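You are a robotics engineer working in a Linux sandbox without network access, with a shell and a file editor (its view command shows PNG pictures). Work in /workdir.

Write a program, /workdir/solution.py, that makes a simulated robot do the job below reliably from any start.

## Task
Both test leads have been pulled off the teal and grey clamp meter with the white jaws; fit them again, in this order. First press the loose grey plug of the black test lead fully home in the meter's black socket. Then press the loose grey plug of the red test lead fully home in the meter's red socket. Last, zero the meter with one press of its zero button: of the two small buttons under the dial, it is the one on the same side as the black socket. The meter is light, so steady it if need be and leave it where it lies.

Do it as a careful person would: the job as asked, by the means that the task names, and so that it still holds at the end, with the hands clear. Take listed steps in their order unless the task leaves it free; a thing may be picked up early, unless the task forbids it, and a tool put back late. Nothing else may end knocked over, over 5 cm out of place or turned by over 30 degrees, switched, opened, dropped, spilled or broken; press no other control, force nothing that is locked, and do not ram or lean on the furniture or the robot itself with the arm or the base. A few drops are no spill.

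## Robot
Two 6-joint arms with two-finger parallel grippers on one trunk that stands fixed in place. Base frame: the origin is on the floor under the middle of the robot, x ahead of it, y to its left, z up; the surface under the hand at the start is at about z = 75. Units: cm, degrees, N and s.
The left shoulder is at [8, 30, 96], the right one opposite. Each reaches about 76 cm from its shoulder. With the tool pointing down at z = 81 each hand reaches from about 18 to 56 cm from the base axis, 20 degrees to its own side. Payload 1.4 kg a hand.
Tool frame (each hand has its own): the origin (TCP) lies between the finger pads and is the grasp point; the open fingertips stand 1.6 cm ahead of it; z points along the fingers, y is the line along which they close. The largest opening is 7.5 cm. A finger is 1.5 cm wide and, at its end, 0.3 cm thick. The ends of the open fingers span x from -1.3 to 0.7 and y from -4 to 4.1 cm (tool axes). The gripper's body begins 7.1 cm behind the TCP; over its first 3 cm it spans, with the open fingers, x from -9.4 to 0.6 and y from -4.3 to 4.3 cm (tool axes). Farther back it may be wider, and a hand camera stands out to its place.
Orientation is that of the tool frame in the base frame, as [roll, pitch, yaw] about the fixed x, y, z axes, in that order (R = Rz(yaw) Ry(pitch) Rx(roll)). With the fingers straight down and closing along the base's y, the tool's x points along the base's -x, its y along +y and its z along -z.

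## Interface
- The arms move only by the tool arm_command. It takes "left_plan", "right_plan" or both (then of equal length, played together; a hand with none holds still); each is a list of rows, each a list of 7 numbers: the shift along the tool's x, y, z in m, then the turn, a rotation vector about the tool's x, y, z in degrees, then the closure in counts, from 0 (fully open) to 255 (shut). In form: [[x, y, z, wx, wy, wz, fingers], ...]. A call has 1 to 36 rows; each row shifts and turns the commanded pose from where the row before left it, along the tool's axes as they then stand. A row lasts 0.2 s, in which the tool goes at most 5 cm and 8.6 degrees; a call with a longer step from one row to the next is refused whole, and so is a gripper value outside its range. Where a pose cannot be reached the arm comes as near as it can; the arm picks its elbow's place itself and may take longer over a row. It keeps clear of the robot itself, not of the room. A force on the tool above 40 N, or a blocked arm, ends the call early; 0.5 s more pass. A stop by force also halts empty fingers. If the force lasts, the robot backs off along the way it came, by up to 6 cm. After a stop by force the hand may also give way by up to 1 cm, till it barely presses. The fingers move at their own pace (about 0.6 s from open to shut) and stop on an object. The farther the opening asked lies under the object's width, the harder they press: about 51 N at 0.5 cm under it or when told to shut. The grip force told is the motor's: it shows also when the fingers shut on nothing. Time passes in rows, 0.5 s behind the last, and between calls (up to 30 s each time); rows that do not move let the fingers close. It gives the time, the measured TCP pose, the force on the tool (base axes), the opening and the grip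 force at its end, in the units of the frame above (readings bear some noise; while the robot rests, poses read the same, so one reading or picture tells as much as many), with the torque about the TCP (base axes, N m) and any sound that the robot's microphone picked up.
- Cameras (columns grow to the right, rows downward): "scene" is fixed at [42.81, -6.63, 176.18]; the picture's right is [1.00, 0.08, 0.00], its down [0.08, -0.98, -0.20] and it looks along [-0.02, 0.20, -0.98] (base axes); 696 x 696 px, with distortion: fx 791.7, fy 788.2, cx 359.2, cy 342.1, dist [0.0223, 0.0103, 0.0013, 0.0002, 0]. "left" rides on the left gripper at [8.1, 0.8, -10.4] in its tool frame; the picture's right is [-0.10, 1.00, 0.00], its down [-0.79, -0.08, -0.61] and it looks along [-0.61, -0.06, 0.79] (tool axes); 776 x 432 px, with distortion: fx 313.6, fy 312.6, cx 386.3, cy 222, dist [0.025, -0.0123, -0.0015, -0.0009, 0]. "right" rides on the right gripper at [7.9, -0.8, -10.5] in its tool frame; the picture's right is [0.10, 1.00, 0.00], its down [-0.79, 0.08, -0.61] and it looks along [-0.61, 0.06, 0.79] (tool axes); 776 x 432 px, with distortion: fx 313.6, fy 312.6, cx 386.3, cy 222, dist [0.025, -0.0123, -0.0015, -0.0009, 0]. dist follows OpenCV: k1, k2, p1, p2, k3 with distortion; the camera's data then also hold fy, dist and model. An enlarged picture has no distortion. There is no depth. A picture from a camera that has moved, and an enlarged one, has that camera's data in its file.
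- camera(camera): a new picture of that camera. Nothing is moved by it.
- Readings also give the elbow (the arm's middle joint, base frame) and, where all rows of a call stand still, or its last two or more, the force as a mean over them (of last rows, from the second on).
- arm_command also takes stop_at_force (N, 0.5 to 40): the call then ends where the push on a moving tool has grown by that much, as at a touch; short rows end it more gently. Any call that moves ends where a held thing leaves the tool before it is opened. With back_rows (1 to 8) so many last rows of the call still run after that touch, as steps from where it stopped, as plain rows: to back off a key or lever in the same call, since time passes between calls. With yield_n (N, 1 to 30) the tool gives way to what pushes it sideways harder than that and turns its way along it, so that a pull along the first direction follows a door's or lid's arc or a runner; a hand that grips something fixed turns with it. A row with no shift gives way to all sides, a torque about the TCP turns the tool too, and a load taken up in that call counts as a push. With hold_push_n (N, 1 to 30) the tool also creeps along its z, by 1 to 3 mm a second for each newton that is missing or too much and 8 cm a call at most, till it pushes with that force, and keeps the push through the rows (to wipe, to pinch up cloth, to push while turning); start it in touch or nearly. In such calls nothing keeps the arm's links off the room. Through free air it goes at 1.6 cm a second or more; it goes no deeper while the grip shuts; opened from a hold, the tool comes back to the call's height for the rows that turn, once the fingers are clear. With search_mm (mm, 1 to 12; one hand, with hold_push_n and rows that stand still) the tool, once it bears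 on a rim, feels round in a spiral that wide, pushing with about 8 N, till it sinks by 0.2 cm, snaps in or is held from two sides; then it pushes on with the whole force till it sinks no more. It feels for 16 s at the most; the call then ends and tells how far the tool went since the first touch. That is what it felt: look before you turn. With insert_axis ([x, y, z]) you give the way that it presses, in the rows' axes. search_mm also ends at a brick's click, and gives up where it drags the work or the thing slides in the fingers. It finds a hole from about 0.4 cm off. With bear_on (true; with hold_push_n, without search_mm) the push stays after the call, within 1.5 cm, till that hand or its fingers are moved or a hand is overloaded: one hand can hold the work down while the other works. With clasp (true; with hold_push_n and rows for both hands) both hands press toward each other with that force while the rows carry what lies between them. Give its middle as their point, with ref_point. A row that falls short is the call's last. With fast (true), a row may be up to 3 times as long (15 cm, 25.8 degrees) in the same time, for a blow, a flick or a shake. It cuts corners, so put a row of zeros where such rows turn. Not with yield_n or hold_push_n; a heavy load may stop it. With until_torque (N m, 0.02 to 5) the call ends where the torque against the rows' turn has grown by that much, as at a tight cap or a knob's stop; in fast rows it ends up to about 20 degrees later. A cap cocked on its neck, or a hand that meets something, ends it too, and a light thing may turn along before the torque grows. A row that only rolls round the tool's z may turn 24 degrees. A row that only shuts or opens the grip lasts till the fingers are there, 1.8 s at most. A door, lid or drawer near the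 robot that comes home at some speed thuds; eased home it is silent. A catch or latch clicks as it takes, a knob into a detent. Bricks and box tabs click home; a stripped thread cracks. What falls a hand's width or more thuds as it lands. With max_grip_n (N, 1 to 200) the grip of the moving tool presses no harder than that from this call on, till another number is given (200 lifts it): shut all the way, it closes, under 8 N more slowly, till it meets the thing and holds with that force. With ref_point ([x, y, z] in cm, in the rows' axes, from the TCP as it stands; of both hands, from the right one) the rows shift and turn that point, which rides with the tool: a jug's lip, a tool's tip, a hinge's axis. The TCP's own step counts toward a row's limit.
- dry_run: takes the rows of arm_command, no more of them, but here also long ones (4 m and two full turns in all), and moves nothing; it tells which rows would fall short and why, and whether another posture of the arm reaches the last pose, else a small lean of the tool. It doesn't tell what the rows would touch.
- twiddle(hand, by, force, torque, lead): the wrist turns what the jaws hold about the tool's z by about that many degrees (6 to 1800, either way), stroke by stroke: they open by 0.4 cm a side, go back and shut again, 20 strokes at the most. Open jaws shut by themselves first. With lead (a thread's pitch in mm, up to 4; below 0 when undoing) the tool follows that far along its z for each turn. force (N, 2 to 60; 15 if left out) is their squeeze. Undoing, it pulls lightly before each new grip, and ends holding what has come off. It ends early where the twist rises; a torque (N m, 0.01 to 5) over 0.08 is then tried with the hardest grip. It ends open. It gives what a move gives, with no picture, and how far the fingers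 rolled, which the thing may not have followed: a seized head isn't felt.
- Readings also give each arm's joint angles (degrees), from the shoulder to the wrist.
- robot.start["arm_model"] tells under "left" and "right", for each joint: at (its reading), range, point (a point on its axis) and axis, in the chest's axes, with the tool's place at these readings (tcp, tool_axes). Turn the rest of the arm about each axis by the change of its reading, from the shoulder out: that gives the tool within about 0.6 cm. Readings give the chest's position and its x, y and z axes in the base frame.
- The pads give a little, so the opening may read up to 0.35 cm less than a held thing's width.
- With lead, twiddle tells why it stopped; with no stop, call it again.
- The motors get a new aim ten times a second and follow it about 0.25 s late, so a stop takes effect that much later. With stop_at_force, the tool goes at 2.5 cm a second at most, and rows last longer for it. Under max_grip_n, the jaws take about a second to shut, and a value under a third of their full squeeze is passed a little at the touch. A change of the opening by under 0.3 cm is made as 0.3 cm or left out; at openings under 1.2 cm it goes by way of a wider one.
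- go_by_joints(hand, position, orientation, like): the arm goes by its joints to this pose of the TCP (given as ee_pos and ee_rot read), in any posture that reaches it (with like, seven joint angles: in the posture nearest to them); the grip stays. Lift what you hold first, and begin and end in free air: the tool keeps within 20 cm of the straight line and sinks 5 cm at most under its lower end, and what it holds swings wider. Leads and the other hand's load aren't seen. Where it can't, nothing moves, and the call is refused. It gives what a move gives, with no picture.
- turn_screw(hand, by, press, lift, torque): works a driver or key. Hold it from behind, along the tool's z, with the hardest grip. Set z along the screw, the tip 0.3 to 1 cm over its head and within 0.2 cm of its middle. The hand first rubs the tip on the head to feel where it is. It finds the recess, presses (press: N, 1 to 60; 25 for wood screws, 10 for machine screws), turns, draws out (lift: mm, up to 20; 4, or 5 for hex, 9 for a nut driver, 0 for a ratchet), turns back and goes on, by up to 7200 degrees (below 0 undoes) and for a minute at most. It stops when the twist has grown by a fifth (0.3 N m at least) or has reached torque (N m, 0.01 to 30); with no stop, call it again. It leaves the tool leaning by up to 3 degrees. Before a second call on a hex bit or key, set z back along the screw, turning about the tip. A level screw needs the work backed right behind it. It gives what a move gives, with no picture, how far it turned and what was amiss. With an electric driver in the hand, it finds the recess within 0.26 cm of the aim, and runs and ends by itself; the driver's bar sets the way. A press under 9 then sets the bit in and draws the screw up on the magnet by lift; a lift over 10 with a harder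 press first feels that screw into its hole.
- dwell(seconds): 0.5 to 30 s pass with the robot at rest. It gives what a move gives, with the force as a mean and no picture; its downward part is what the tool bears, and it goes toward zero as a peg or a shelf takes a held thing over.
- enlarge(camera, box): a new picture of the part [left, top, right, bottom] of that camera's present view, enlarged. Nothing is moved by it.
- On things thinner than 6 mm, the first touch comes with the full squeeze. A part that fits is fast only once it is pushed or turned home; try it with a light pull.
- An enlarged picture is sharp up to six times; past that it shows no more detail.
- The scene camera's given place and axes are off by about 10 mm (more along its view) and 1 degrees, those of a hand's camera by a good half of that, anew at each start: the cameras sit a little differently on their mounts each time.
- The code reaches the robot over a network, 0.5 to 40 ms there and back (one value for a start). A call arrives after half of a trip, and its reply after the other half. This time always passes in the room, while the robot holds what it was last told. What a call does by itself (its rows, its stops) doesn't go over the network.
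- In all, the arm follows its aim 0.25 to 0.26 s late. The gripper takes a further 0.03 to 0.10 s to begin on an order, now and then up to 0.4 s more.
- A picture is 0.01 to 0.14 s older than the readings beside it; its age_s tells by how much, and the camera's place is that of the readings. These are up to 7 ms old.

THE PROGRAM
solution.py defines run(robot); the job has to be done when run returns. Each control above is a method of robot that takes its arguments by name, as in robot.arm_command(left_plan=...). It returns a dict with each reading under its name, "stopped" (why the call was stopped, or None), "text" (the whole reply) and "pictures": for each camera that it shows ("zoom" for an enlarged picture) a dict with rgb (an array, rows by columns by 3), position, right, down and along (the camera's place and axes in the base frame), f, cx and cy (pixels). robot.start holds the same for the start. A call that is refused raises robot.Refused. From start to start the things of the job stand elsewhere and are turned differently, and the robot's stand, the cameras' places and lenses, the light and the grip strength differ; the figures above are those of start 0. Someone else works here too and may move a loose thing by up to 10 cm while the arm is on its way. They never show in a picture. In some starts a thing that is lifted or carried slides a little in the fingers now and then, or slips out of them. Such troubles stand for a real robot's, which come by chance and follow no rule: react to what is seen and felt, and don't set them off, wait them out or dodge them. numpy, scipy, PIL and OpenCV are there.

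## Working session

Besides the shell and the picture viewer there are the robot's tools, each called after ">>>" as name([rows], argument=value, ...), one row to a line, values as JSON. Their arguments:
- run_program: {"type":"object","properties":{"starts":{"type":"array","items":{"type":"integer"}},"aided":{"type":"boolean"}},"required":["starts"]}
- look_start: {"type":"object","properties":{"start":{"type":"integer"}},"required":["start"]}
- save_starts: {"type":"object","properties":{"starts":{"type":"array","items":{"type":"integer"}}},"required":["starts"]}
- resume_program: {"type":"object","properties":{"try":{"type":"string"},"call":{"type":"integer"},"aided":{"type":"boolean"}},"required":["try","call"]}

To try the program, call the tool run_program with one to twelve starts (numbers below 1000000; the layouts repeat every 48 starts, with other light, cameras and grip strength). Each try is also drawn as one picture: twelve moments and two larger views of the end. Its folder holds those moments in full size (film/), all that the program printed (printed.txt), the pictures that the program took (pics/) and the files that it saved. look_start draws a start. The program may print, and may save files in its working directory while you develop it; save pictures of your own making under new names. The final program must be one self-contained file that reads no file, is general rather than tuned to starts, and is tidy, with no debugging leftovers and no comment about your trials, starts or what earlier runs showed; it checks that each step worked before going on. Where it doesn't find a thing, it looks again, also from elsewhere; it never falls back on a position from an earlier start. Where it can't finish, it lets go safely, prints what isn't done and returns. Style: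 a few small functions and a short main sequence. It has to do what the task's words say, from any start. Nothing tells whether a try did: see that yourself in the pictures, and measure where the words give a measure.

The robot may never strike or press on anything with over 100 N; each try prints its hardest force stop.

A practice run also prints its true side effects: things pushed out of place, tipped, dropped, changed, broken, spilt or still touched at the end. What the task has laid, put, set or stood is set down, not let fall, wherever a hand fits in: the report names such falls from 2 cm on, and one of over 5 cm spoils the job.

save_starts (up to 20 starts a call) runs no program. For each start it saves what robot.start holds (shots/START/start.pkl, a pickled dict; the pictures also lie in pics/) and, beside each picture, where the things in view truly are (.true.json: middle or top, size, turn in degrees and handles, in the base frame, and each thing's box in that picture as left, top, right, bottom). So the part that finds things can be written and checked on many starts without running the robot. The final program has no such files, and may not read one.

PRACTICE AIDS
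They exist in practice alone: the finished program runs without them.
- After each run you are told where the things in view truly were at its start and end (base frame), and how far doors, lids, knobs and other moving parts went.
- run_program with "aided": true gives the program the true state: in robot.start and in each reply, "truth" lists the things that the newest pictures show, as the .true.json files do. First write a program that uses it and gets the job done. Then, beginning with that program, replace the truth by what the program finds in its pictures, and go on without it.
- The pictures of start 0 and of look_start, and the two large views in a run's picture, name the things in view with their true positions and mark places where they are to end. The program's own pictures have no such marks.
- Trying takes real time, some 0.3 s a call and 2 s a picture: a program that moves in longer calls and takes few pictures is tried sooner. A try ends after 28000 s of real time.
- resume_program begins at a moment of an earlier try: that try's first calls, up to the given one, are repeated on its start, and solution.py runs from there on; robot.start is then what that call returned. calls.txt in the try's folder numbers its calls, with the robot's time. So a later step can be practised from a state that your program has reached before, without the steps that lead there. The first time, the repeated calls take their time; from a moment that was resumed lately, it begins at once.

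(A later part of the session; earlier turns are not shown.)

```bash
cd /workdir; cat dev/p6_job.py
```

```text
# ---------------------------------------------------------------- looking and reaching

class Bench:
    """The cameras, the arms, and what is known of the meter, has been done, is being tried, and has failed."""

    def __init__(self, robot):
        self.link = Link(robot)
        self.scene, self.arms = Camera(self.link, "scene"), {side: Arm(self.link, side) for side in SHOULDER}
        self.meter = self.spots = self.lead = self.hindrance = None
        self.seated, self.zeroed, self.trying, self.failed = {}, False, {}, []

    def doubt(self, what, poses):
        """A cost on poses like those that have failed."""
        return sum(5 * ramp(degrees_between(poses, T), 45, 0) for name, T in self.failed if name == what)

    def seated_parts(self):
        return [apply(seat, part) for colour, seat in self.seated.items() for part in PLUGS[colour].values()]

    def seated_solids(self):
        return [solid for colour, seat in self.seated.items() for solid in plug_solids(colour, self.meter @ seat)]

    def use(self, side):
        self.arms[OTHER[side]].park()
        return self.arms[side]

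    def rehearse(self, *moves):
        """Whether the robot can take its arms, one after the other, along these paths."""
        paths = {side: [arm.aim] for side, arm in self.arms.items()}
        for arm, path in moves:
            paths[arm.side] += list(path[np.linspace(0, len(path) - 1, min(len(path), 11)).astype(int)])
            paths[OTHER[arm.side]] += paths[OTHER[arm.side]][-1:] * min(len(path), 11)
        left, right = (arm.plan(paths[side][1:]) for side, arm in self.arms.items())
        return "short by" not in self.link.call("dry_run", **left, **right)["text"]

    def on_ray(self, pose, height):
        """The scene camera tells distances poorly, so a pose is moved along its ray to a known height."""
        eye = self.scene.told[:3, 3]
        return frame(eye + (pose[:3, 3] - eye) * (height - eye[2]) / (pose[2, 3] - eye[2]), pose[:3, :3])

    def find(self, thing, covers=()):
        """Search with the scene camera, then with the camera of each hand."""
        pose = self.scene.hunt(thing, (31, 55), (-24, 0, 24), 12, covers)
        if pose is not None and thing is THE_METER:
            return self.on_ray(pose, thing.height)
        if pose is not None:
            on_meter = clearance(balls(self.on_ray(pose, TABLE + 1.5)[None, :3, 3]), meter_solids(self.meter)[:1]) < -0.3
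            return self.on_ray(pose, TABLE + 3.1 * on_meter + pose[2, 3] - underside(thing.name, pose))
        for arm in self.arms.values():
            if pose is None:
                arm.travel(tool((30, 24 * arm.outward, 98), -45 * arm.outward, 5))
                pose = arm.hunt(thing, (24, 40, 56), np.array([-8, 8, 24]) * arm.outward, 8, covers)
                arm.park()
        return need(pose, f"the {thing.name} {'' if thing is THE_METER else 'plug '}is not to be seen")

    def survey(self):
        """With the hands clear, find the meter and see which plugs sit in it."""
        for arm in self.arms.values():
            if not arm.calibrated:
                arm.calibrate()
            arm.park()
        meter = None if self.meter is None else self.scene.recognise(THE_METER, self.meter, 4.5)
        self.meter = self.find(THE_METER) if meter is None else self.on_ray(meter, THE_METER.height)
        if "pop" in self.link.sounds and self.seated:
            for colour in [colour for colour in self.seated if not self.shows_seated(colour)] or list(self.seated)[-1:]:
                del self.seated[colour]
        self.link.sounds = ""

    def shows_seated(self, colour):
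        seat = self.meter @ self.seated[colour]
        plug = self.scene.follow(THE_PLUG[colour], seat)
        return plug is not None and norm((self.on_ray(plug, seat[2, 3]) - seat)[:3, 3]) < 0.5

    def find_plug(self, colour):
        plug = self.find(THE_PLUG[colour], [apply(self.meter, part) for part in self.seated_parts()])
        self.spots = bare_spots(self.scene.look(block((22, 62), (-32, 32), (TABLE,)), 0))
        self.lead = read_lead(self.scene.look(plug[None, :3, 3], 24), colour, plug, self.meter)
        self.hindrance = hindrance(self) if colour == "black" else 0
        return plug, self.lead


def check_hold(arm):
    """Make sure that the plug is still in the fingers, and see whether it has shifted there since it was taken."""
    need(arm.gap > 0.25, "the plug has left the fingers")
    model, guess, taken = plug_model(arm.colour, shaded=True), arm.pose @ arm.held, arm.pose @ arm.taken
    view = arm.look(apply(guess, THE_PLUG[arm.colour].corners), 1.0)
    pose, share, count = best_fit(view, model, [guess], (0.3, 0.2, 0.1, 0.05, 0.03), slack=(0.08, 0.05, 0.08, 0.6, 0.8, 2), prior=taken)
    if share < 0.7 or norm((pose - taken)[:3, 3]) > 0.25:
        starts = pose @ frame(0.4 * np.array([0 * X, X, -X, Z, -Z]))
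        other = best_fit(view, model, starts, (0.4, 0.3, 0.2, 0.1, 0.05, 0.03), slack=(0.4, 0.1, 0.4, 2, 4, 5), prior=taken)
        if other[1] > 0.6 and other[1] * other[2] > 1.15 * share * count:
            pose, share, count = other
            arm.taken = inv(arm.pose) @ pose
    if share > 0.5:
        arm.held = inv(arm.pose) @ pose


class Target:
    """A thing that one hand's camera keeps in sight; riders are parts that go with it and hide some of it."""

    def __init__(self, arm, thing, guess, riders=(), turns=()):
        self.arm, self.thing, self.pose, self.riders, self.keeps_twist = arm, thing, guess, riders, False
        pose = arm.recognise(thing, guess, 6, self.load(), riders, turns)
        if pose is None and thing is THE_METER:
            arm.rise(HOVER)
            pose = arm.hunt(thing, guess[0, 3] + np.array([-6, 6]), guess[1, 3] + np.array([-6, 6]), 6, self.load(), riders)
        self.update(pose)

    def load(self):
        return [apply(self.arm.pose @ self.arm.held, part) for part in PLUGS[self.arm.colour].values()] if self.arm.colour else []

    def update(self, pose):
        need(pose, f"the {'meter' if self.thing is THE_METER else 'plug'} is not where it was")
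        self.pose = pose @ frame(R=spin(self.keeps_twist * bearing(pose[:3, :3].T @ self.pose[:3, 0]), Z))

    def follow(self):
        if self.arm.colour:
            check_hold(self.arm)
        self.update(self.arm.follow(self.thing, self.pose, self.load(), self.riders))


def close_in(target, place, way, stages, beyond=0.0, sound="no sound"):
    """Bring the tool along way to place(), both in the target's frame, correcting by sight at each stage's distance to its tolerance;
    stop early at the sound."""
    arm, settled = target.arm, False
    for distance, tolerance in stages:
        for attempt in range(10):
            goal, direction = target.pose @ frame(-distance * way) @ place(), target.pose[:3, :3] @ way
            miss = apply(goal, TIP) - apply(arm.pose, TIP)
            ahead, aside, askew = miss @ direction, norm(np.cross(miss, direction)), degrees_between(goal, arm.pose)
            need(askew < 40, "the target has turned")
            settled = settled and ahead > -0.2 - distance / 4 and aside < 0.6 and askew < 4 + attempt / 2
            if settled and ahead < 0.4 and aside < tolerance * (1 + attempt / 8):
                break
            if settled:
                arm.nudge(miss - min(ahead, 0) * direction)
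            else:
                arm.settle(shifted(goal, min(distance - 1.8, 0) * direction), direction)
            if sound in arm.link.sounds:
                return
            settled = True
            target.follow()
        else:
            raise Trouble("the hand does not come to its place")
    end = apply(goal, TIP) + (distance + beyond) * direction
    for _ in range(2):
        if (end - apply(arm.pose, TIP)) @ direction > 0.2 + beyond and sound not in arm.link.sounds:
            arm.nudge(end - apply(arm.pose, TIP), 0.3)


# ---------------------------------------------------------------- the steps of the job

def reach_for(bench, colour, plug, lead):
    """Bring a hand over the plug, choosing the grasp anew from what its camera shows."""
    sides = [choose_puller(bench, colour, plug, lead)] if lacking(colour, lead) > 0 else list(SHOULDER)
    pose, arm = plug, None

    def effort(grasp):
        return grasp.cost + (degrees_between(pose @ grasp.tool, arm.pose) / 50 if arm is bench.arms[grasp.side] else 4)

    for _ in range(4):
        solids = [(shifted(T, (pose - plug)[:3, 3]), *size) for T, *size in meter_solids(bench.meter) + bench.seated_solids()]
        grasp = need(min(grasps(bench, sides, colour, pose, lead, solids), key=effort, default=None), "no hand can take the plug")
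        if arm is not bench.arms[grasp.side]:
            arm = bench.use(grasp.side)
            pose = frame(plug[:3, 3] + arm.drift, pose[:3, :3])
        elif degrees_between(pose @ grasp.tool, arm.pose) < 25:
            return target, grasp
        arm.opening, bench.trying = grasp.opening, {colour + grasp.side: grasp.tool}
        arm.travel(pose @ frame(-HOVER * grasp.way) @ grasp.tool)
        target = Target(arm, THE_PLUG[colour], pose, turns=RESTING)
        pose, arm.drift = target.pose, np.clip((target.pose - plug)[:3, 3], -4, 4)
    raise Trouble("the plug looks different from every side")


def take(target, grasp, distance):
    """Close in on a plug and shut the fingers on it."""
    arm, by_barrel = target.arm, grasp.sequel == "seat"
    arm.opening, target.keeps_twist = grasp.opening, by_barrel
    close_in(target, lambda: grasp.tool, grasp.way, [(distance, 0.15)], 0 if by_barrel else 0.2)
    planned = inv(grasp.shut)
    seen = planned @ grasp.tool @ inv(arm.pose) @ target.pose
    arm.grip(0)
    for _ in range(2):
        if by_barrel and arm.gap > 1.1:
            arm.grip(arm.gap + 0.5)
            arm.grip(0)
    need(0.8 < arm.gap < 1.15 if by_barrel else 0.3 < arm.gap < 1.6, "the fingers did not shut on the plug alone")
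    pitch = spin(turn_of(seen[:3, :3] @ planned[:3, :3].T)[1], Y)
    arm.held = arm.taken = frame(planned[:3, 3] + (seen - planned)[:3, 3] * [1, 0, 1], pitch @ planned[:3, :3])
    arm.colour = target.thing.name


def draw_lead(bench, arm, plug, lead):
    """Draw more of a pinned lead out from under the meter, while the other hand steadies the meter."""
    helper, drift = bench.arms[OTHER[arm.side]], (arm.aim @ arm.held - plug)[:3, 3]
    helper.opening = 7.5

    def clear(hold, wait, shift):
        wait, hold = shifted(wait, drift), bench.meter @ hold
        hold = shifted(hold, 2 * unit((wait - hold)[:3, 3]))
        return bench.rehearse((arm, wait[None]), (helper, route(helper.side, helper.aim, shifted(hold, HOVER * Z))),
                              (helper, hold[None]), (arm, between(wait, shift @ wait, np.linspace(0, 1, 5))))

    cost, hold, wait, shift = choose_pull(bench, arm.side, arm.colour, arm.held, plug, lead, clear)
    need(cost < HOPELESS, "the other hand has no room to steady the meter")
    bench.trying["hold"] = hold
    arm.play(steps(arm.aim, shifted(wait, drift), 1.0, 4))
    helper.travel(shifted(bench.meter, helper.drift) @ frame((HOVER + 1) * Z) @ hold)
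    close_in(Target(helper, THE_METER, shifted(bench.meter, helper.drift), bench.seated_parts()), lambda: hold, -Z, [(3.2, 0.25)])
    helper.grip(0)
    need(helper.gap > 3, "the fingers did not shut on the meter")
    arm.slide(shift[:3, 3], 0.7)
    arm.slide(-2 * unit(shift[:3, 3]))
    bench.lead = lead._replace(free=lead.free + lacking(arm.colour, lead))
    helper.release()
    helper.park()


def hand_over(bench, giver, lead):
    """Hold the plug up by its tail, and take it by its barrel with the other hand."""
    taker = bench.arms[OTHER[giver.side]]
    taker.opening = 2.2

    def clear(plug, grasp):
        way_in = route(taker.side, taker.aim, plug @ frame(8 * Z) @ grasp)
        return apart(limb(taker.side, way_in, 2.2), limb(giver.side, plug @ inv(giver.held), 0.7)).min() > 4 and bench.rehearse(
            (giver, route(giver.side, giver.aim, plug @ inv(giver.held))), (taker, way_in), (taker, plug @ frame(np.outer((4, 0, -1), Z)) @ grasp))

    cost, plug, grasp = choose_meeting(bench, giver.side, giver.colour, giver.held, lead, clear)
    need(cost < HOPELESS, "the hands cannot meet")
    bench.trying["meeting"] = plug
    giver.travel(plug @ inv(giver.held), 3.0)
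    check_hold(giver)
    plug = giver.pose @ giver.held
    taker.travel(plug @ frame(8 * Z) @ grasp, 2.5)
    target = Target(taker, THE_PLUG[giver.colour], plug, [apply(inv(giver.held), part) for part in finger_parts(giver.gap).values()])
    taker.drift = np.clip(giver.drift + (target.pose - plug)[:3, 3], -4, 4)
    take(target, Grasp(0, taker.side, 2.2, grasp, grasp, -Z, "seat"), 2.3)
    giver.way, taker.way = giver.pose[:3, 2], None
    giver.release()
    giver.park()
    return taker


def carry(bench, arm, lead, straight):
    """Bring the held plug over its socket, choosing its turn anew from what the camera shows; gives the meter in sight and the seat."""
    meter = None
    for _ in range(4):
        check_hold(arm)
        cost, seat = cheapest(*seat_costs(bench, arm.side, arm.colour, arm.held[None], lead, straight))
        need(cost < HOPELESS, "the socket is out of reach with this grasp")
        over = bench.meter @ seat @ frame(4 * Z) @ inv(arm.held)
        if meter and degrees_between(over, arm.pose) < 25 and norm((over - arm.pose)[:3, 3]) < 5.5:
            return meter, seat
        arm.travel(over, 3.0)
        meter = Target(arm, THE_METER, bench.meter, bench.seated_parts())
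        bench.meter = meter.pose
    raise Trouble("the meter does not stay in its place")


def insert(bench, meter, seat):
    """Line the plug up with its socket and push; True once it has snapped home.
    A plug that misses comes to rest on the face, which shows by how much the camera misjudges its distance."""
    arm, error, bench.link.sounds = meter.arm, np.zeros(3), ""
    for _ in range(4):
        place = shifted(seat, error)
        close_in(meter, lambda: place @ inv(arm.held), -Z, [(1.8, 0.4), (0.65, 0.12)], 0.5, "snap")
        meter.follow()
        base, eye = (inv(meter.pose) @ arm.pose @ arm.held)[:3, 3], (inv(meter.pose) @ arm.fix @ arm.told)[:3, 3]
        if arm.press(arm.held[:3, 3], (8, 14, 18, 22, 26) if norm((base - place[:3, 3])[:2]) < 0.3 else (), "snap"):
            bench.seated[arm.colour], bench.meter = seat, meter.pose
            return True
        error = unit(eye - base) * np.clip(base[2] / unit(eye - base)[2], -0.5, 0.5)
        arm.slide(2 * Z, 0.5)
    bench.failed.append((arm.colour + " seat", seat))
    arm.rise(HOVER)
    return False


def fit_plug(bench, colour):
    plug, lead = bench.find_plug(colour)
    target, grasp = reach_for(bench, colour, plug, lead)
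    take(target, grasp, 2.3)
    arm, lift = target.arm, first_lift(target.pose, lead)
    straight = heading_of(arm.pose)[None] + lead.ease
    arm.slide(lift)
    check_hold(arm)
    if lacking(colour, lead) > 0:
        draw_lead(bench, arm, frame(plug[:3, 3] + lift, (arm.pose @ arm.held)[:3, :3]), lead)
    else:
        arm.slide(1.4 * lift)
    need(grasp.sequel != "lay down", "the plug has to be put down and taken anew")
    if grasp.sequel == "hand over":
        arm, straight = hand_over(bench, arm, lead), None
    bench.meter = shifted(bench.meter, arm.drift)
    need(any(insert(bench, *carry(bench, arm, lead, straight)) for _ in range(2)), "the plug does not snap home")
    arm.release()


def zero_meter(bench):
    arm = bench.use(min(SHOULDER, key=lambda side: choose_press(bench, side)[0]))
    arm.opening, bench.meter = 0, shifted(bench.meter, arm.drift)
    bench.trying["press"] = choose_press(bench, arm.side)[1]
    arm.travel(bench.meter @ frame(HOVER * Z) @ bench.trying["press"])
    meter = Target(arm, THE_METER, bench.meter, bench.seated_parts())
    bench.meter = meter.pose
    cost, press = choose_press(bench, arm.side)
    need(cost < HOPELESS, "the zero button is out of reach")
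    bench.trying["press"] = press
    if degrees_between(meter.pose @ press, arm.pose) > 20:
        arm.travel(meter.pose @ frame(HOVER * Z) @ press)
        meter.follow()
    try:
        close_in(meter, lambda: press, -Z, [(3.5, 0.5), (0.9, 0.12)], 0.3, "click")
        need(arm.press(TIP, (3, 5, 7, 9), "click", lift=3), "the zero button does not click")
    finally:
        bench.zeroed = "click" in bench.link.sounds


def lay_down(bench, arm):
    """Stand the held plug on the bench, lowering it until it is borne."""
    rest, rise = choose_rest(bench, arm, bench.lead), min(4, bench.lead.free / 4) * Z
    bench.failed.append(("rest", rest))
    arm.travel(shifted(rest, rise), 3.0)
    arm.settle(rest, -Z)
    for _ in range(8):
        height = arm.pose[2, 3]
        arm.nudge(-0.6 * Z)
        if height - arm.pose[2, 3] < 0.25:
            return


def let_go(bench):
    """Leave both hands empty and clear of the work."""
    for arm in sorted(bench.arms.values(), key=lambda arm: arm.colour is not None):
        for step in (lambda: arm.colour and arm.gap > 0.25 and lay_down(bench, arm), arm.release, arm.park):
            for _ in range(3):
                try:
                    step()
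                    break
                except Trouble as trouble:
                    print(f"While letting go, {trouble}.")


def still_to_do(bench):
    return [f"fit the {colour} plug" for colour in PLUGS if colour not in bench.seated] + ["zero the meter"] * (not bench.zeroed)


def run(robot):
    bench = Bench(robot)
    for _ in range(14):
        try:
            bench.survey()
            loose = [colour for colour in PLUGS if colour not in bench.seated]
            if loose:
                fit_plug(bench, loose[0])
            elif not bench.zeroed:
                zero_meter(bench)
            else:
                return
        except Trouble as trouble:
            print(f"Starting this step again: {trouble}.")
            bench.failed += bench.trying.items()
        bench.trying = {}
        let_go(bench)
    if still_to_do(bench):
        print("Not done: " + ", ".join(still_to_do(bench)) + ".")
```

```bash
cd /workdir; cat dev/p4_arm.py; cat dev/p2_shapes.py; cat dev/s.sh
```

```text
# ---------------------------------------------------------------- the arms

SHOULDER = {"left": np.array([6.0, 30, 96]), "right": np.array([6.0, -30, 96])}
OTHER = {"left": "right", "right": "left"}
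LINKS, HAND, WRIST_BEND = np.array([26.39, 25.22, 7.39]), np.array([4.4, 0, 16.72]), 13.78
LIMITS = np.array([[-120, -80, 10, -84, -80, -113], [120, 100, 150, 84, 80, 113]])
PLAY = np.array([0.7, 1.6, 1.2, 1.6, 1.4, 1.2])
STIFFNESS = np.array([1.4, 1.35, 1.35, 0.135, 0.135, 0.1])
DOWN = np.diag([-1.0, 1, -1])
TIP = np.array([0.69, 0, 1.45])
HOVER = 6.0
TRUNK = [(np.eye(4), (-50, -60, 0), (18, 60, 86.2), 0)] + [(frame(place), -96 * Z, 0 * Z, 8) for place in SHOULDER.values()]


def tool(origin, heading, tilt=0.0, roll=0.0):
    """A pose with the fingers down, leaning by tilt toward heading, that is, away from the hand's camera."""
    return frame(origin, spin(heading, Z) @ spin(tilt, -Y) @ spin(roll, X) @ DOWN)


def heading_of(T):
    return bearing(np.cross(T[..., :3, 1], Z))


def joints_of(side, T):
    """Swing, shoulder, elbow, and the wrist's pitch, yaw and roll for a tool pose; the elbow is 0 if out of reach."""
    upper, fore, short = LINKS
    wrist = apply(T, -HAND) - SHOULDER[side]
    R = spin(bearing(wrist), -Z) @ T[..., :3, :3]
    pitch, yaw = np.arctan2(R[..., 0, 2], R[..., 2, 2]) % (2 * np.pi), np.arcsin(np.clip(R[..., 1, 2], -1, 1))
    out, up = norm(wrist[..., :2], axis=-1) - 2 - short * np.sin(pitch), wrist[..., 2] - short * np.cos(pitch)
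    elbow = np.arccos(np.clip((out ** 2 + up ** 2 - upper ** 2 - fore ** 2) / (2 * upper * fore), -1, 1))
    shoulder = np.arctan2(out, up) - np.arctan2(fore * np.sin(elbow), upper + fore * np.cos(elbow))
    bend, roll = pitch - shoulder - elbow - np.radians(WRIST_BEND), np.arctan2(R[..., 1, 0], R[..., 1, 1])
    return np.stack([bearing(wrist), *np.degrees([shoulder, elbow, bend, yaw, roll])], -1)


def skeleton(side, joints):
    """The elbow and the two joints of the wrist."""
    slopes = np.cumsum(joints[..., 1:4] + WRIST_BEND * Z, -1)
    return apply(frame(SHOULDER[side], spin(joints[..., 0], Z)), np.cumsum(spin(slopes, Y) @ Z * LINKS[:, None], -2) + 2 * X)


def pose_at(side, joints):
    R = spin(joints[..., 0], Z) @ spin(joints[..., 1:4].sum(-1) + WRIST_BEND, Y) @ spin(joints[..., 4], -X) @ spin(joints[..., 5], Z)
    return frame(skeleton(side, joints)[..., 2, :] + R @ HAND, R)


def trunk_room(T):
    return clearance(balls(apply(T, [(7.8, 0, -11), (-3.9, 0, -6.4), (-1.6, 0, -1.1)]), (1.5, 5.2, 2.6)), TRUNK)


def leeway(side, T):
    """Degrees to the nearest joint limit, or their like to the trunk; the camera meets the forearm before the wrist's own limit."""
    q = joints_of(side, T)
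    margins = np.minimum((q - LIMITS[0]) * [1, 1, 0.6, 1, 1, 1], LIMITS[1] - q)
    return np.min([margins.min(-1), 72 + abs(q[..., 5]) / 4 - q[..., 3], 3 * trunk_room(T) - 3], 0)


def between(A, B, share):
    step = turn_of(A[:3, :3].T @ B[:3, :3])
    return frame(A[:3, 3] + np.multiply.outer(share, B[:3, 3] - A[:3, 3]), A[:3, :3] @ spin(share, step))


def steps(A, B, length, rotation=6.0):
    count = max(norm(B[:3, 3] - A[:3, 3]) / length, degrees_between(A, B) / rotation, 1e-6)
    return list(between(A, B, np.linspace(0, 1, int(np.ceil(count)) + 1)[1:]))


def paced(path, length, rotation):
    """Poses along a path, evenly spaced by at most length and rotation, with a gentle start and end."""
    sizes = np.maximum(norm(np.diff(path[:, :3, 3], axis=0), axis=1) / length, degrees_between(path[1:], path[:-1]) / rotation) + 1e-6
    ends = np.cumsum([0, *sizes])
    paces = np.cumsum([0.4] + [1] * int(ends[-1]) + [0.5, 0.2])
    places = np.interp(paces * ends[-1] / paces[-1], ends, np.arange(len(ends))).clip(0, len(sizes) - 1e-9)
    return [between(path[int(place)], path[int(place) + 1], place % 1) for place in places]


def route(side, A, B):
    """The way from one pose to another by the joints, clear of the trunk and never lower than the straight way."""
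    start, end = joints_of(side, np.array([A, B]))
    shares = np.linspace(0, 1, int(abs(end - start).max() / 2) + 3)[1:-1]
    path = pose_at(side, start + shares[:, None] * (end - start))
    path[:, 2, 3] = np.maximum(path[:, 2, 3], A[2, 3] + shares * (B[2, 3] - A[2, 3]))
    path[:, 0, 3] += np.maximum(0, min(2.5, trunk_room(A), trunk_room(B)) - trunk_room(path))
    return np.array([A, *path, B])


class Arm(Camera):
    """One arm with its camera: `aim` is the commanded pose, `pose` the one that is read, `held` that of a plug in the fingers,
    and `drift` how far from where the scene camera shows them things lie for this arm."""

    def __init__(self, link, side):
        super().__init__(link, side)
        self.side, self.outward, self.opening = side, np.sign(SHOULDER[side][1]), 7.5
        self.mount, self.calibrated, self.senses, self.drift = np.eye(4), False, np.ones(6), np.zeros(3)
        self.way = self.colour = self.held = self.taken = None
        self.aim = self.tool_pose(link.start)
        self.lens = inv(self.aim) @ self.told
        self.read(link.start)

    def tool_pose(self, reply):
        return frame(reply[self.side + "_ee_pos"], Rotation.from_euler("xyz", reply[self.side + "_ee_rot"], degrees=True).as_matrix())

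    def read(self, reply):
        self.reply, self.pose, self.gap = reply, self.tool_pose(reply), reply[self.side + "_finger_gap"]
        self.told, self.fix = self.pose @ self.lens, self.pose @ self.mount @ inv(self.pose)
        self.hidden = [apply(self.pose, part) for part in finger_parts(self.gap).values()]

    def plan(self, poses):
        path, closure = np.array([self.aim, *poses]), int(np.clip(round(255 * (1 - self.opening / 7.5)), 0, 255))
        return {self.side + "_plan": [[*map(float, step[:3, 3] / 100), *map(float, turn_of(step[:3, :3])), closure] for step in inv(path[:-1]) @ path[1:]]}

    def play(self, poses):
        """Run through poses, one row each."""
        for first in range(0, len(poses), 36):
            self.read(self.link.call("arm_command", **self.plan(poses[first:first + 36])))
            fault = self.reply["stopped"] or "short by" in self.reply["text"] and "a pose is out of reach"
            self.aim = self.pose if fault else poses[first:first + 36][-1]
            need(not fault, f"the {self.side} arm has stopped, as {fault}")

    def slide(self, shift, length=1.5):
        self.play(steps(self.aim, shifted(self.aim, shift), length))

    def travel(self, goal, length=4.0):
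        self.play(paced(route(self.side, self.aim, goal), length, 2 * length))
        if norm(self.aim[:3, 3] - self.pose[:3, 3]) > 3.5 or degrees_between(self.aim, self.pose) > 9:
            self.aim = self.pose

    def rise(self, height):
        """Go up, and as far aside as the joints ask."""
        shifts = block((-4, 0, 4), (-4, 0, 4), (height,))
        self.slide(shifts[(leeway(self.side, shifted(self.aim, shifts)).clip(max=8) - norm(shifts, axis=1)).argmax()])

    def park(self):
        rest = tool((25, 45 * self.outward, 94), 35 * self.outward, 15)
        if norm(self.aim[:3, 3] - rest[:3, 3]) > 3:
            self.travel(rest)

    def settle(self, goal, way):
        """Come to rest at goal with every joint's friction taken up as for going on along way."""
        aim = self.aim @ inv(self.pose) @ goal
        joints, further = joints_of(self.side, np.array([aim, shifted(aim, way)]))
        rates = further - joints + [0.15, 0.06, 0.15, -0.06, 0, 0.5]
        self.way, self.senses = way, np.sign(rates - 0.3 * np.sign(rates[0]) * np.eye(6)[4])
        before = pose_at(self.side, joints - self.senses * PLAY)
        self.play(steps(self.aim, before, 1.5) + [before, *between(before, aim, np.array([0.4, 0.7, 0.9, 1, 1]))])

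    def nudge(self, shift, length=0.5):
        """Shift the fingertips after settling, without turning any joint back."""
        joints = joints_of(self.side, self.aim)
        trials = pose_at(self.side, joints + np.diag(self.senses))
        effects = np.hstack([apply(trials, TIP) - apply(self.aim, TIP), 0.035 * turn_of(trials[:, :3, :3] @ self.aim[:3, :3].T)])
        goal = pose_at(self.side, joints + self.senses * nnls(effects.T, np.append(shift, np.zeros(3)))[0])
        self.play(steps(self.aim, goal, length) + [goal])

    def grip(self, opening):
        self.opening = opening
        self.play([self.aim] * 3)

    def release(self):
        """Open a little, and back off the way the hand came."""
        self.colour = self.held = None
        if self.opening == 0 and self.gap > 0.2:
            self.grip(min(7.5, 1.2 * self.gap + 0.6))
        if self.way is not None:
            way, self.way = self.way, None
            self.slide(-(HOVER - 1) * way, 1.0)

    def press(self, tip, forces, sound, lift=0):
        """Bear straight down on what the tip touches, harder step by step, until the sound is heard; then ease off and lift the shoulder."""
        joints = joints_of(self.side, self.pose)
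        sinks = apply(pose_at(self.side, joints), tip)[2] - apply(pose_at(self.side, joints + 0.1 * np.eye(6)), tip)[:, 2]
        for goal in pose_at(self.side, joints + np.outer(forces, sinks / 100 / np.radians(0.1) / STIFFNESS)):
            if sound not in self.link.sounds and norm((goal - self.pose)[:3, 3]) < 17:
                with suppress(Trouble):
                    self.play(steps(self.aim, goal, 0.6, 2) + [goal])
        self.play(steps(self.aim, pose_at(self.side, joints - lift * np.eye(6)[1]), 1, 3))
        return sound in self.link.sounds

    def calibrate(self):
        """Find how the camera sits on its mount from the fingertips it shows, over a few backgrounds if need be."""
        self.opening, fits = 2.6, []
        for x, y, heading in ((33, 20, -30), (30, 12, -50), (38, 10, -30), (28, 26, 0)):
            if all(share < 0.85 for share, _ in fits):
                self.travel(tool((x, y * self.outward, 91), heading * self.outward, 5))
                self.fix, self.hidden = np.eye(4), []
                view = self.look(apply(self.pose, block((-1, 0.7), (-1.3, 1.3), (-0.5, 1.45))), 1.8)
                starts = self.pose @ frame(np.array([0 * X, 0.8 * X, -0.8 * X, 0.6 * Y, -0.6 * Y]))
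                pose, share, _ = best_fit(view, finger_model(self.gap), starts, (1.0, 0.8, 0.5, 0.3, 0.2, 0.1, 0.05),
                                          slack=(1, 1, 1, 0.3, 0.3, 0.3), prior=self.pose)
                fits.append((share, inv(pose) @ self.pose))
        self.mount, self.calibrated = max(fits, key=lambda pair: pair[0])[1], True


# ---------------------------------------------------------------- shapes, as sets of convex parts

def rings(profile, axis=Z, origin=(0, 0, 0)):
    """A turned part from (place along the axis, radius) pairs."""
    a = np.linspace(0, 2 * np.pi, 32, endpoint=False)[:, None]
    circle = np.cos(a) * Y + np.sin(a) * np.cross(axis, Y)
    return np.vstack([origin + s * axis + r * circle for s, r in profile])


def block(xs, ys, zs):
    return np.array(list(product(xs, ys, zs)), float)


def plug_parts(height, tail_height, neck, length):
    """Origin under the barrel, z up the barrel, x along the tail."""
    up = tail_height * Z
    return {"barrel": rings([(0, 0.35), (0.2, 0.55), (height - 0.229, 0.55), (height - 0.023, 0.416)]),
            "cap": rings([(height - 0.023, 0.416), (height, 0.416)]),
            "neck": rings([(0, 0.513), (neck, 0.513), (neck + 0.218, 0.394)], X, up),
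            "tail": rings([(neck + 0.218, 0.394), (length, 0.295)], X, up),
            "lead": rings([(length, 0.18), (length + 0.7, 0.18)], X, up)}


def finger_parts(gap):
    """Both fingers in the tool frame: the slim end of each, and its thick root."""
    def section(side, z, front, thickness):
        pad, rear = gap / 2 + 0.015 * (1.45 - z), -0.57 - 0.79 * (1.45 - z)
        return [(front, side * pad, z), (front, side * (pad + thickness), z), (rear, side * pad, z), (rear, side * (pad + 0.3), z)]

    parts = {}
    for side in (-1, 1):
        kink = section(side, -1.264, 0.705, 0.726)
        parts["end", side] = np.array(section(side, 1.45, 0.69, 0.288) + kink)
        parts["root", side] = np.array(kink + section(side, -3.15, 0.79, 1.392))
    return parts


TABLE = 75.0
PLUG_SIZES = {"black": (2.903, 2.38, 1.613, 3.24), "red": (1.591, 1.061, 2.066, 4.105)}
BODY = ("barrel", "neck", "tail")
PLUGS = {colour: plug_parts(*sizes) for colour, sizes in PLUG_SIZES.items()}

# The meter's origin is on its face between the sockets, with x toward the jaws and z out of the face.
SOCKETS = {"black": 0.99 * Y, "red": -1.21 * Y}
SEATED = 0.2
ZERO = np.array([3.5, 1.1, 0.146])
METER = {**{colour: rings([(0, 0.54), (0.08, 0.54)], Z, place) for colour, place in SOCKETS.items()},
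         "zero": block((3.15, 3.85), (0.305, 1.895), (0, 0.146)),
         "hold": block((3.15, 3.85), (-1.895, -0.305), (0, 0.146)),
         "dial": rings([(0, 1.627), (0.55, 1.627)], Z, 6.5 * X),
         "bezel": block((9.96, 13.05), (-2.4, 2.4), (0, 0.05)),
         "screen": block((10.3, 12.705), (-2.056, 2.056), (0.05,)),
         "panel": np.vstack([block((x,), (-y, y), (-0.155, 0)) for x, y in ((-1.26, 2.16), (4.09, 2.487), (13.5, 2.62))])}
# summary of a run's log
for d in "$@"; do echo "== $d"; grep -E '^ *[0-9]+ +[0-9.]+ [A-Z]|  text|File|Error' runs/$d/log.txt | grep -v -E 'MOUNT|text stops so far|HEARD snap|REHEARSE True|DONE|INSERT True' | sed 's/  */ /g' | awk '{k=$3$4$5; if(k==p){n++; if(n<2)print}else{n=0;print}; p=k}' | cut -c1-${W:-150} | head -${N:-40}; done
```

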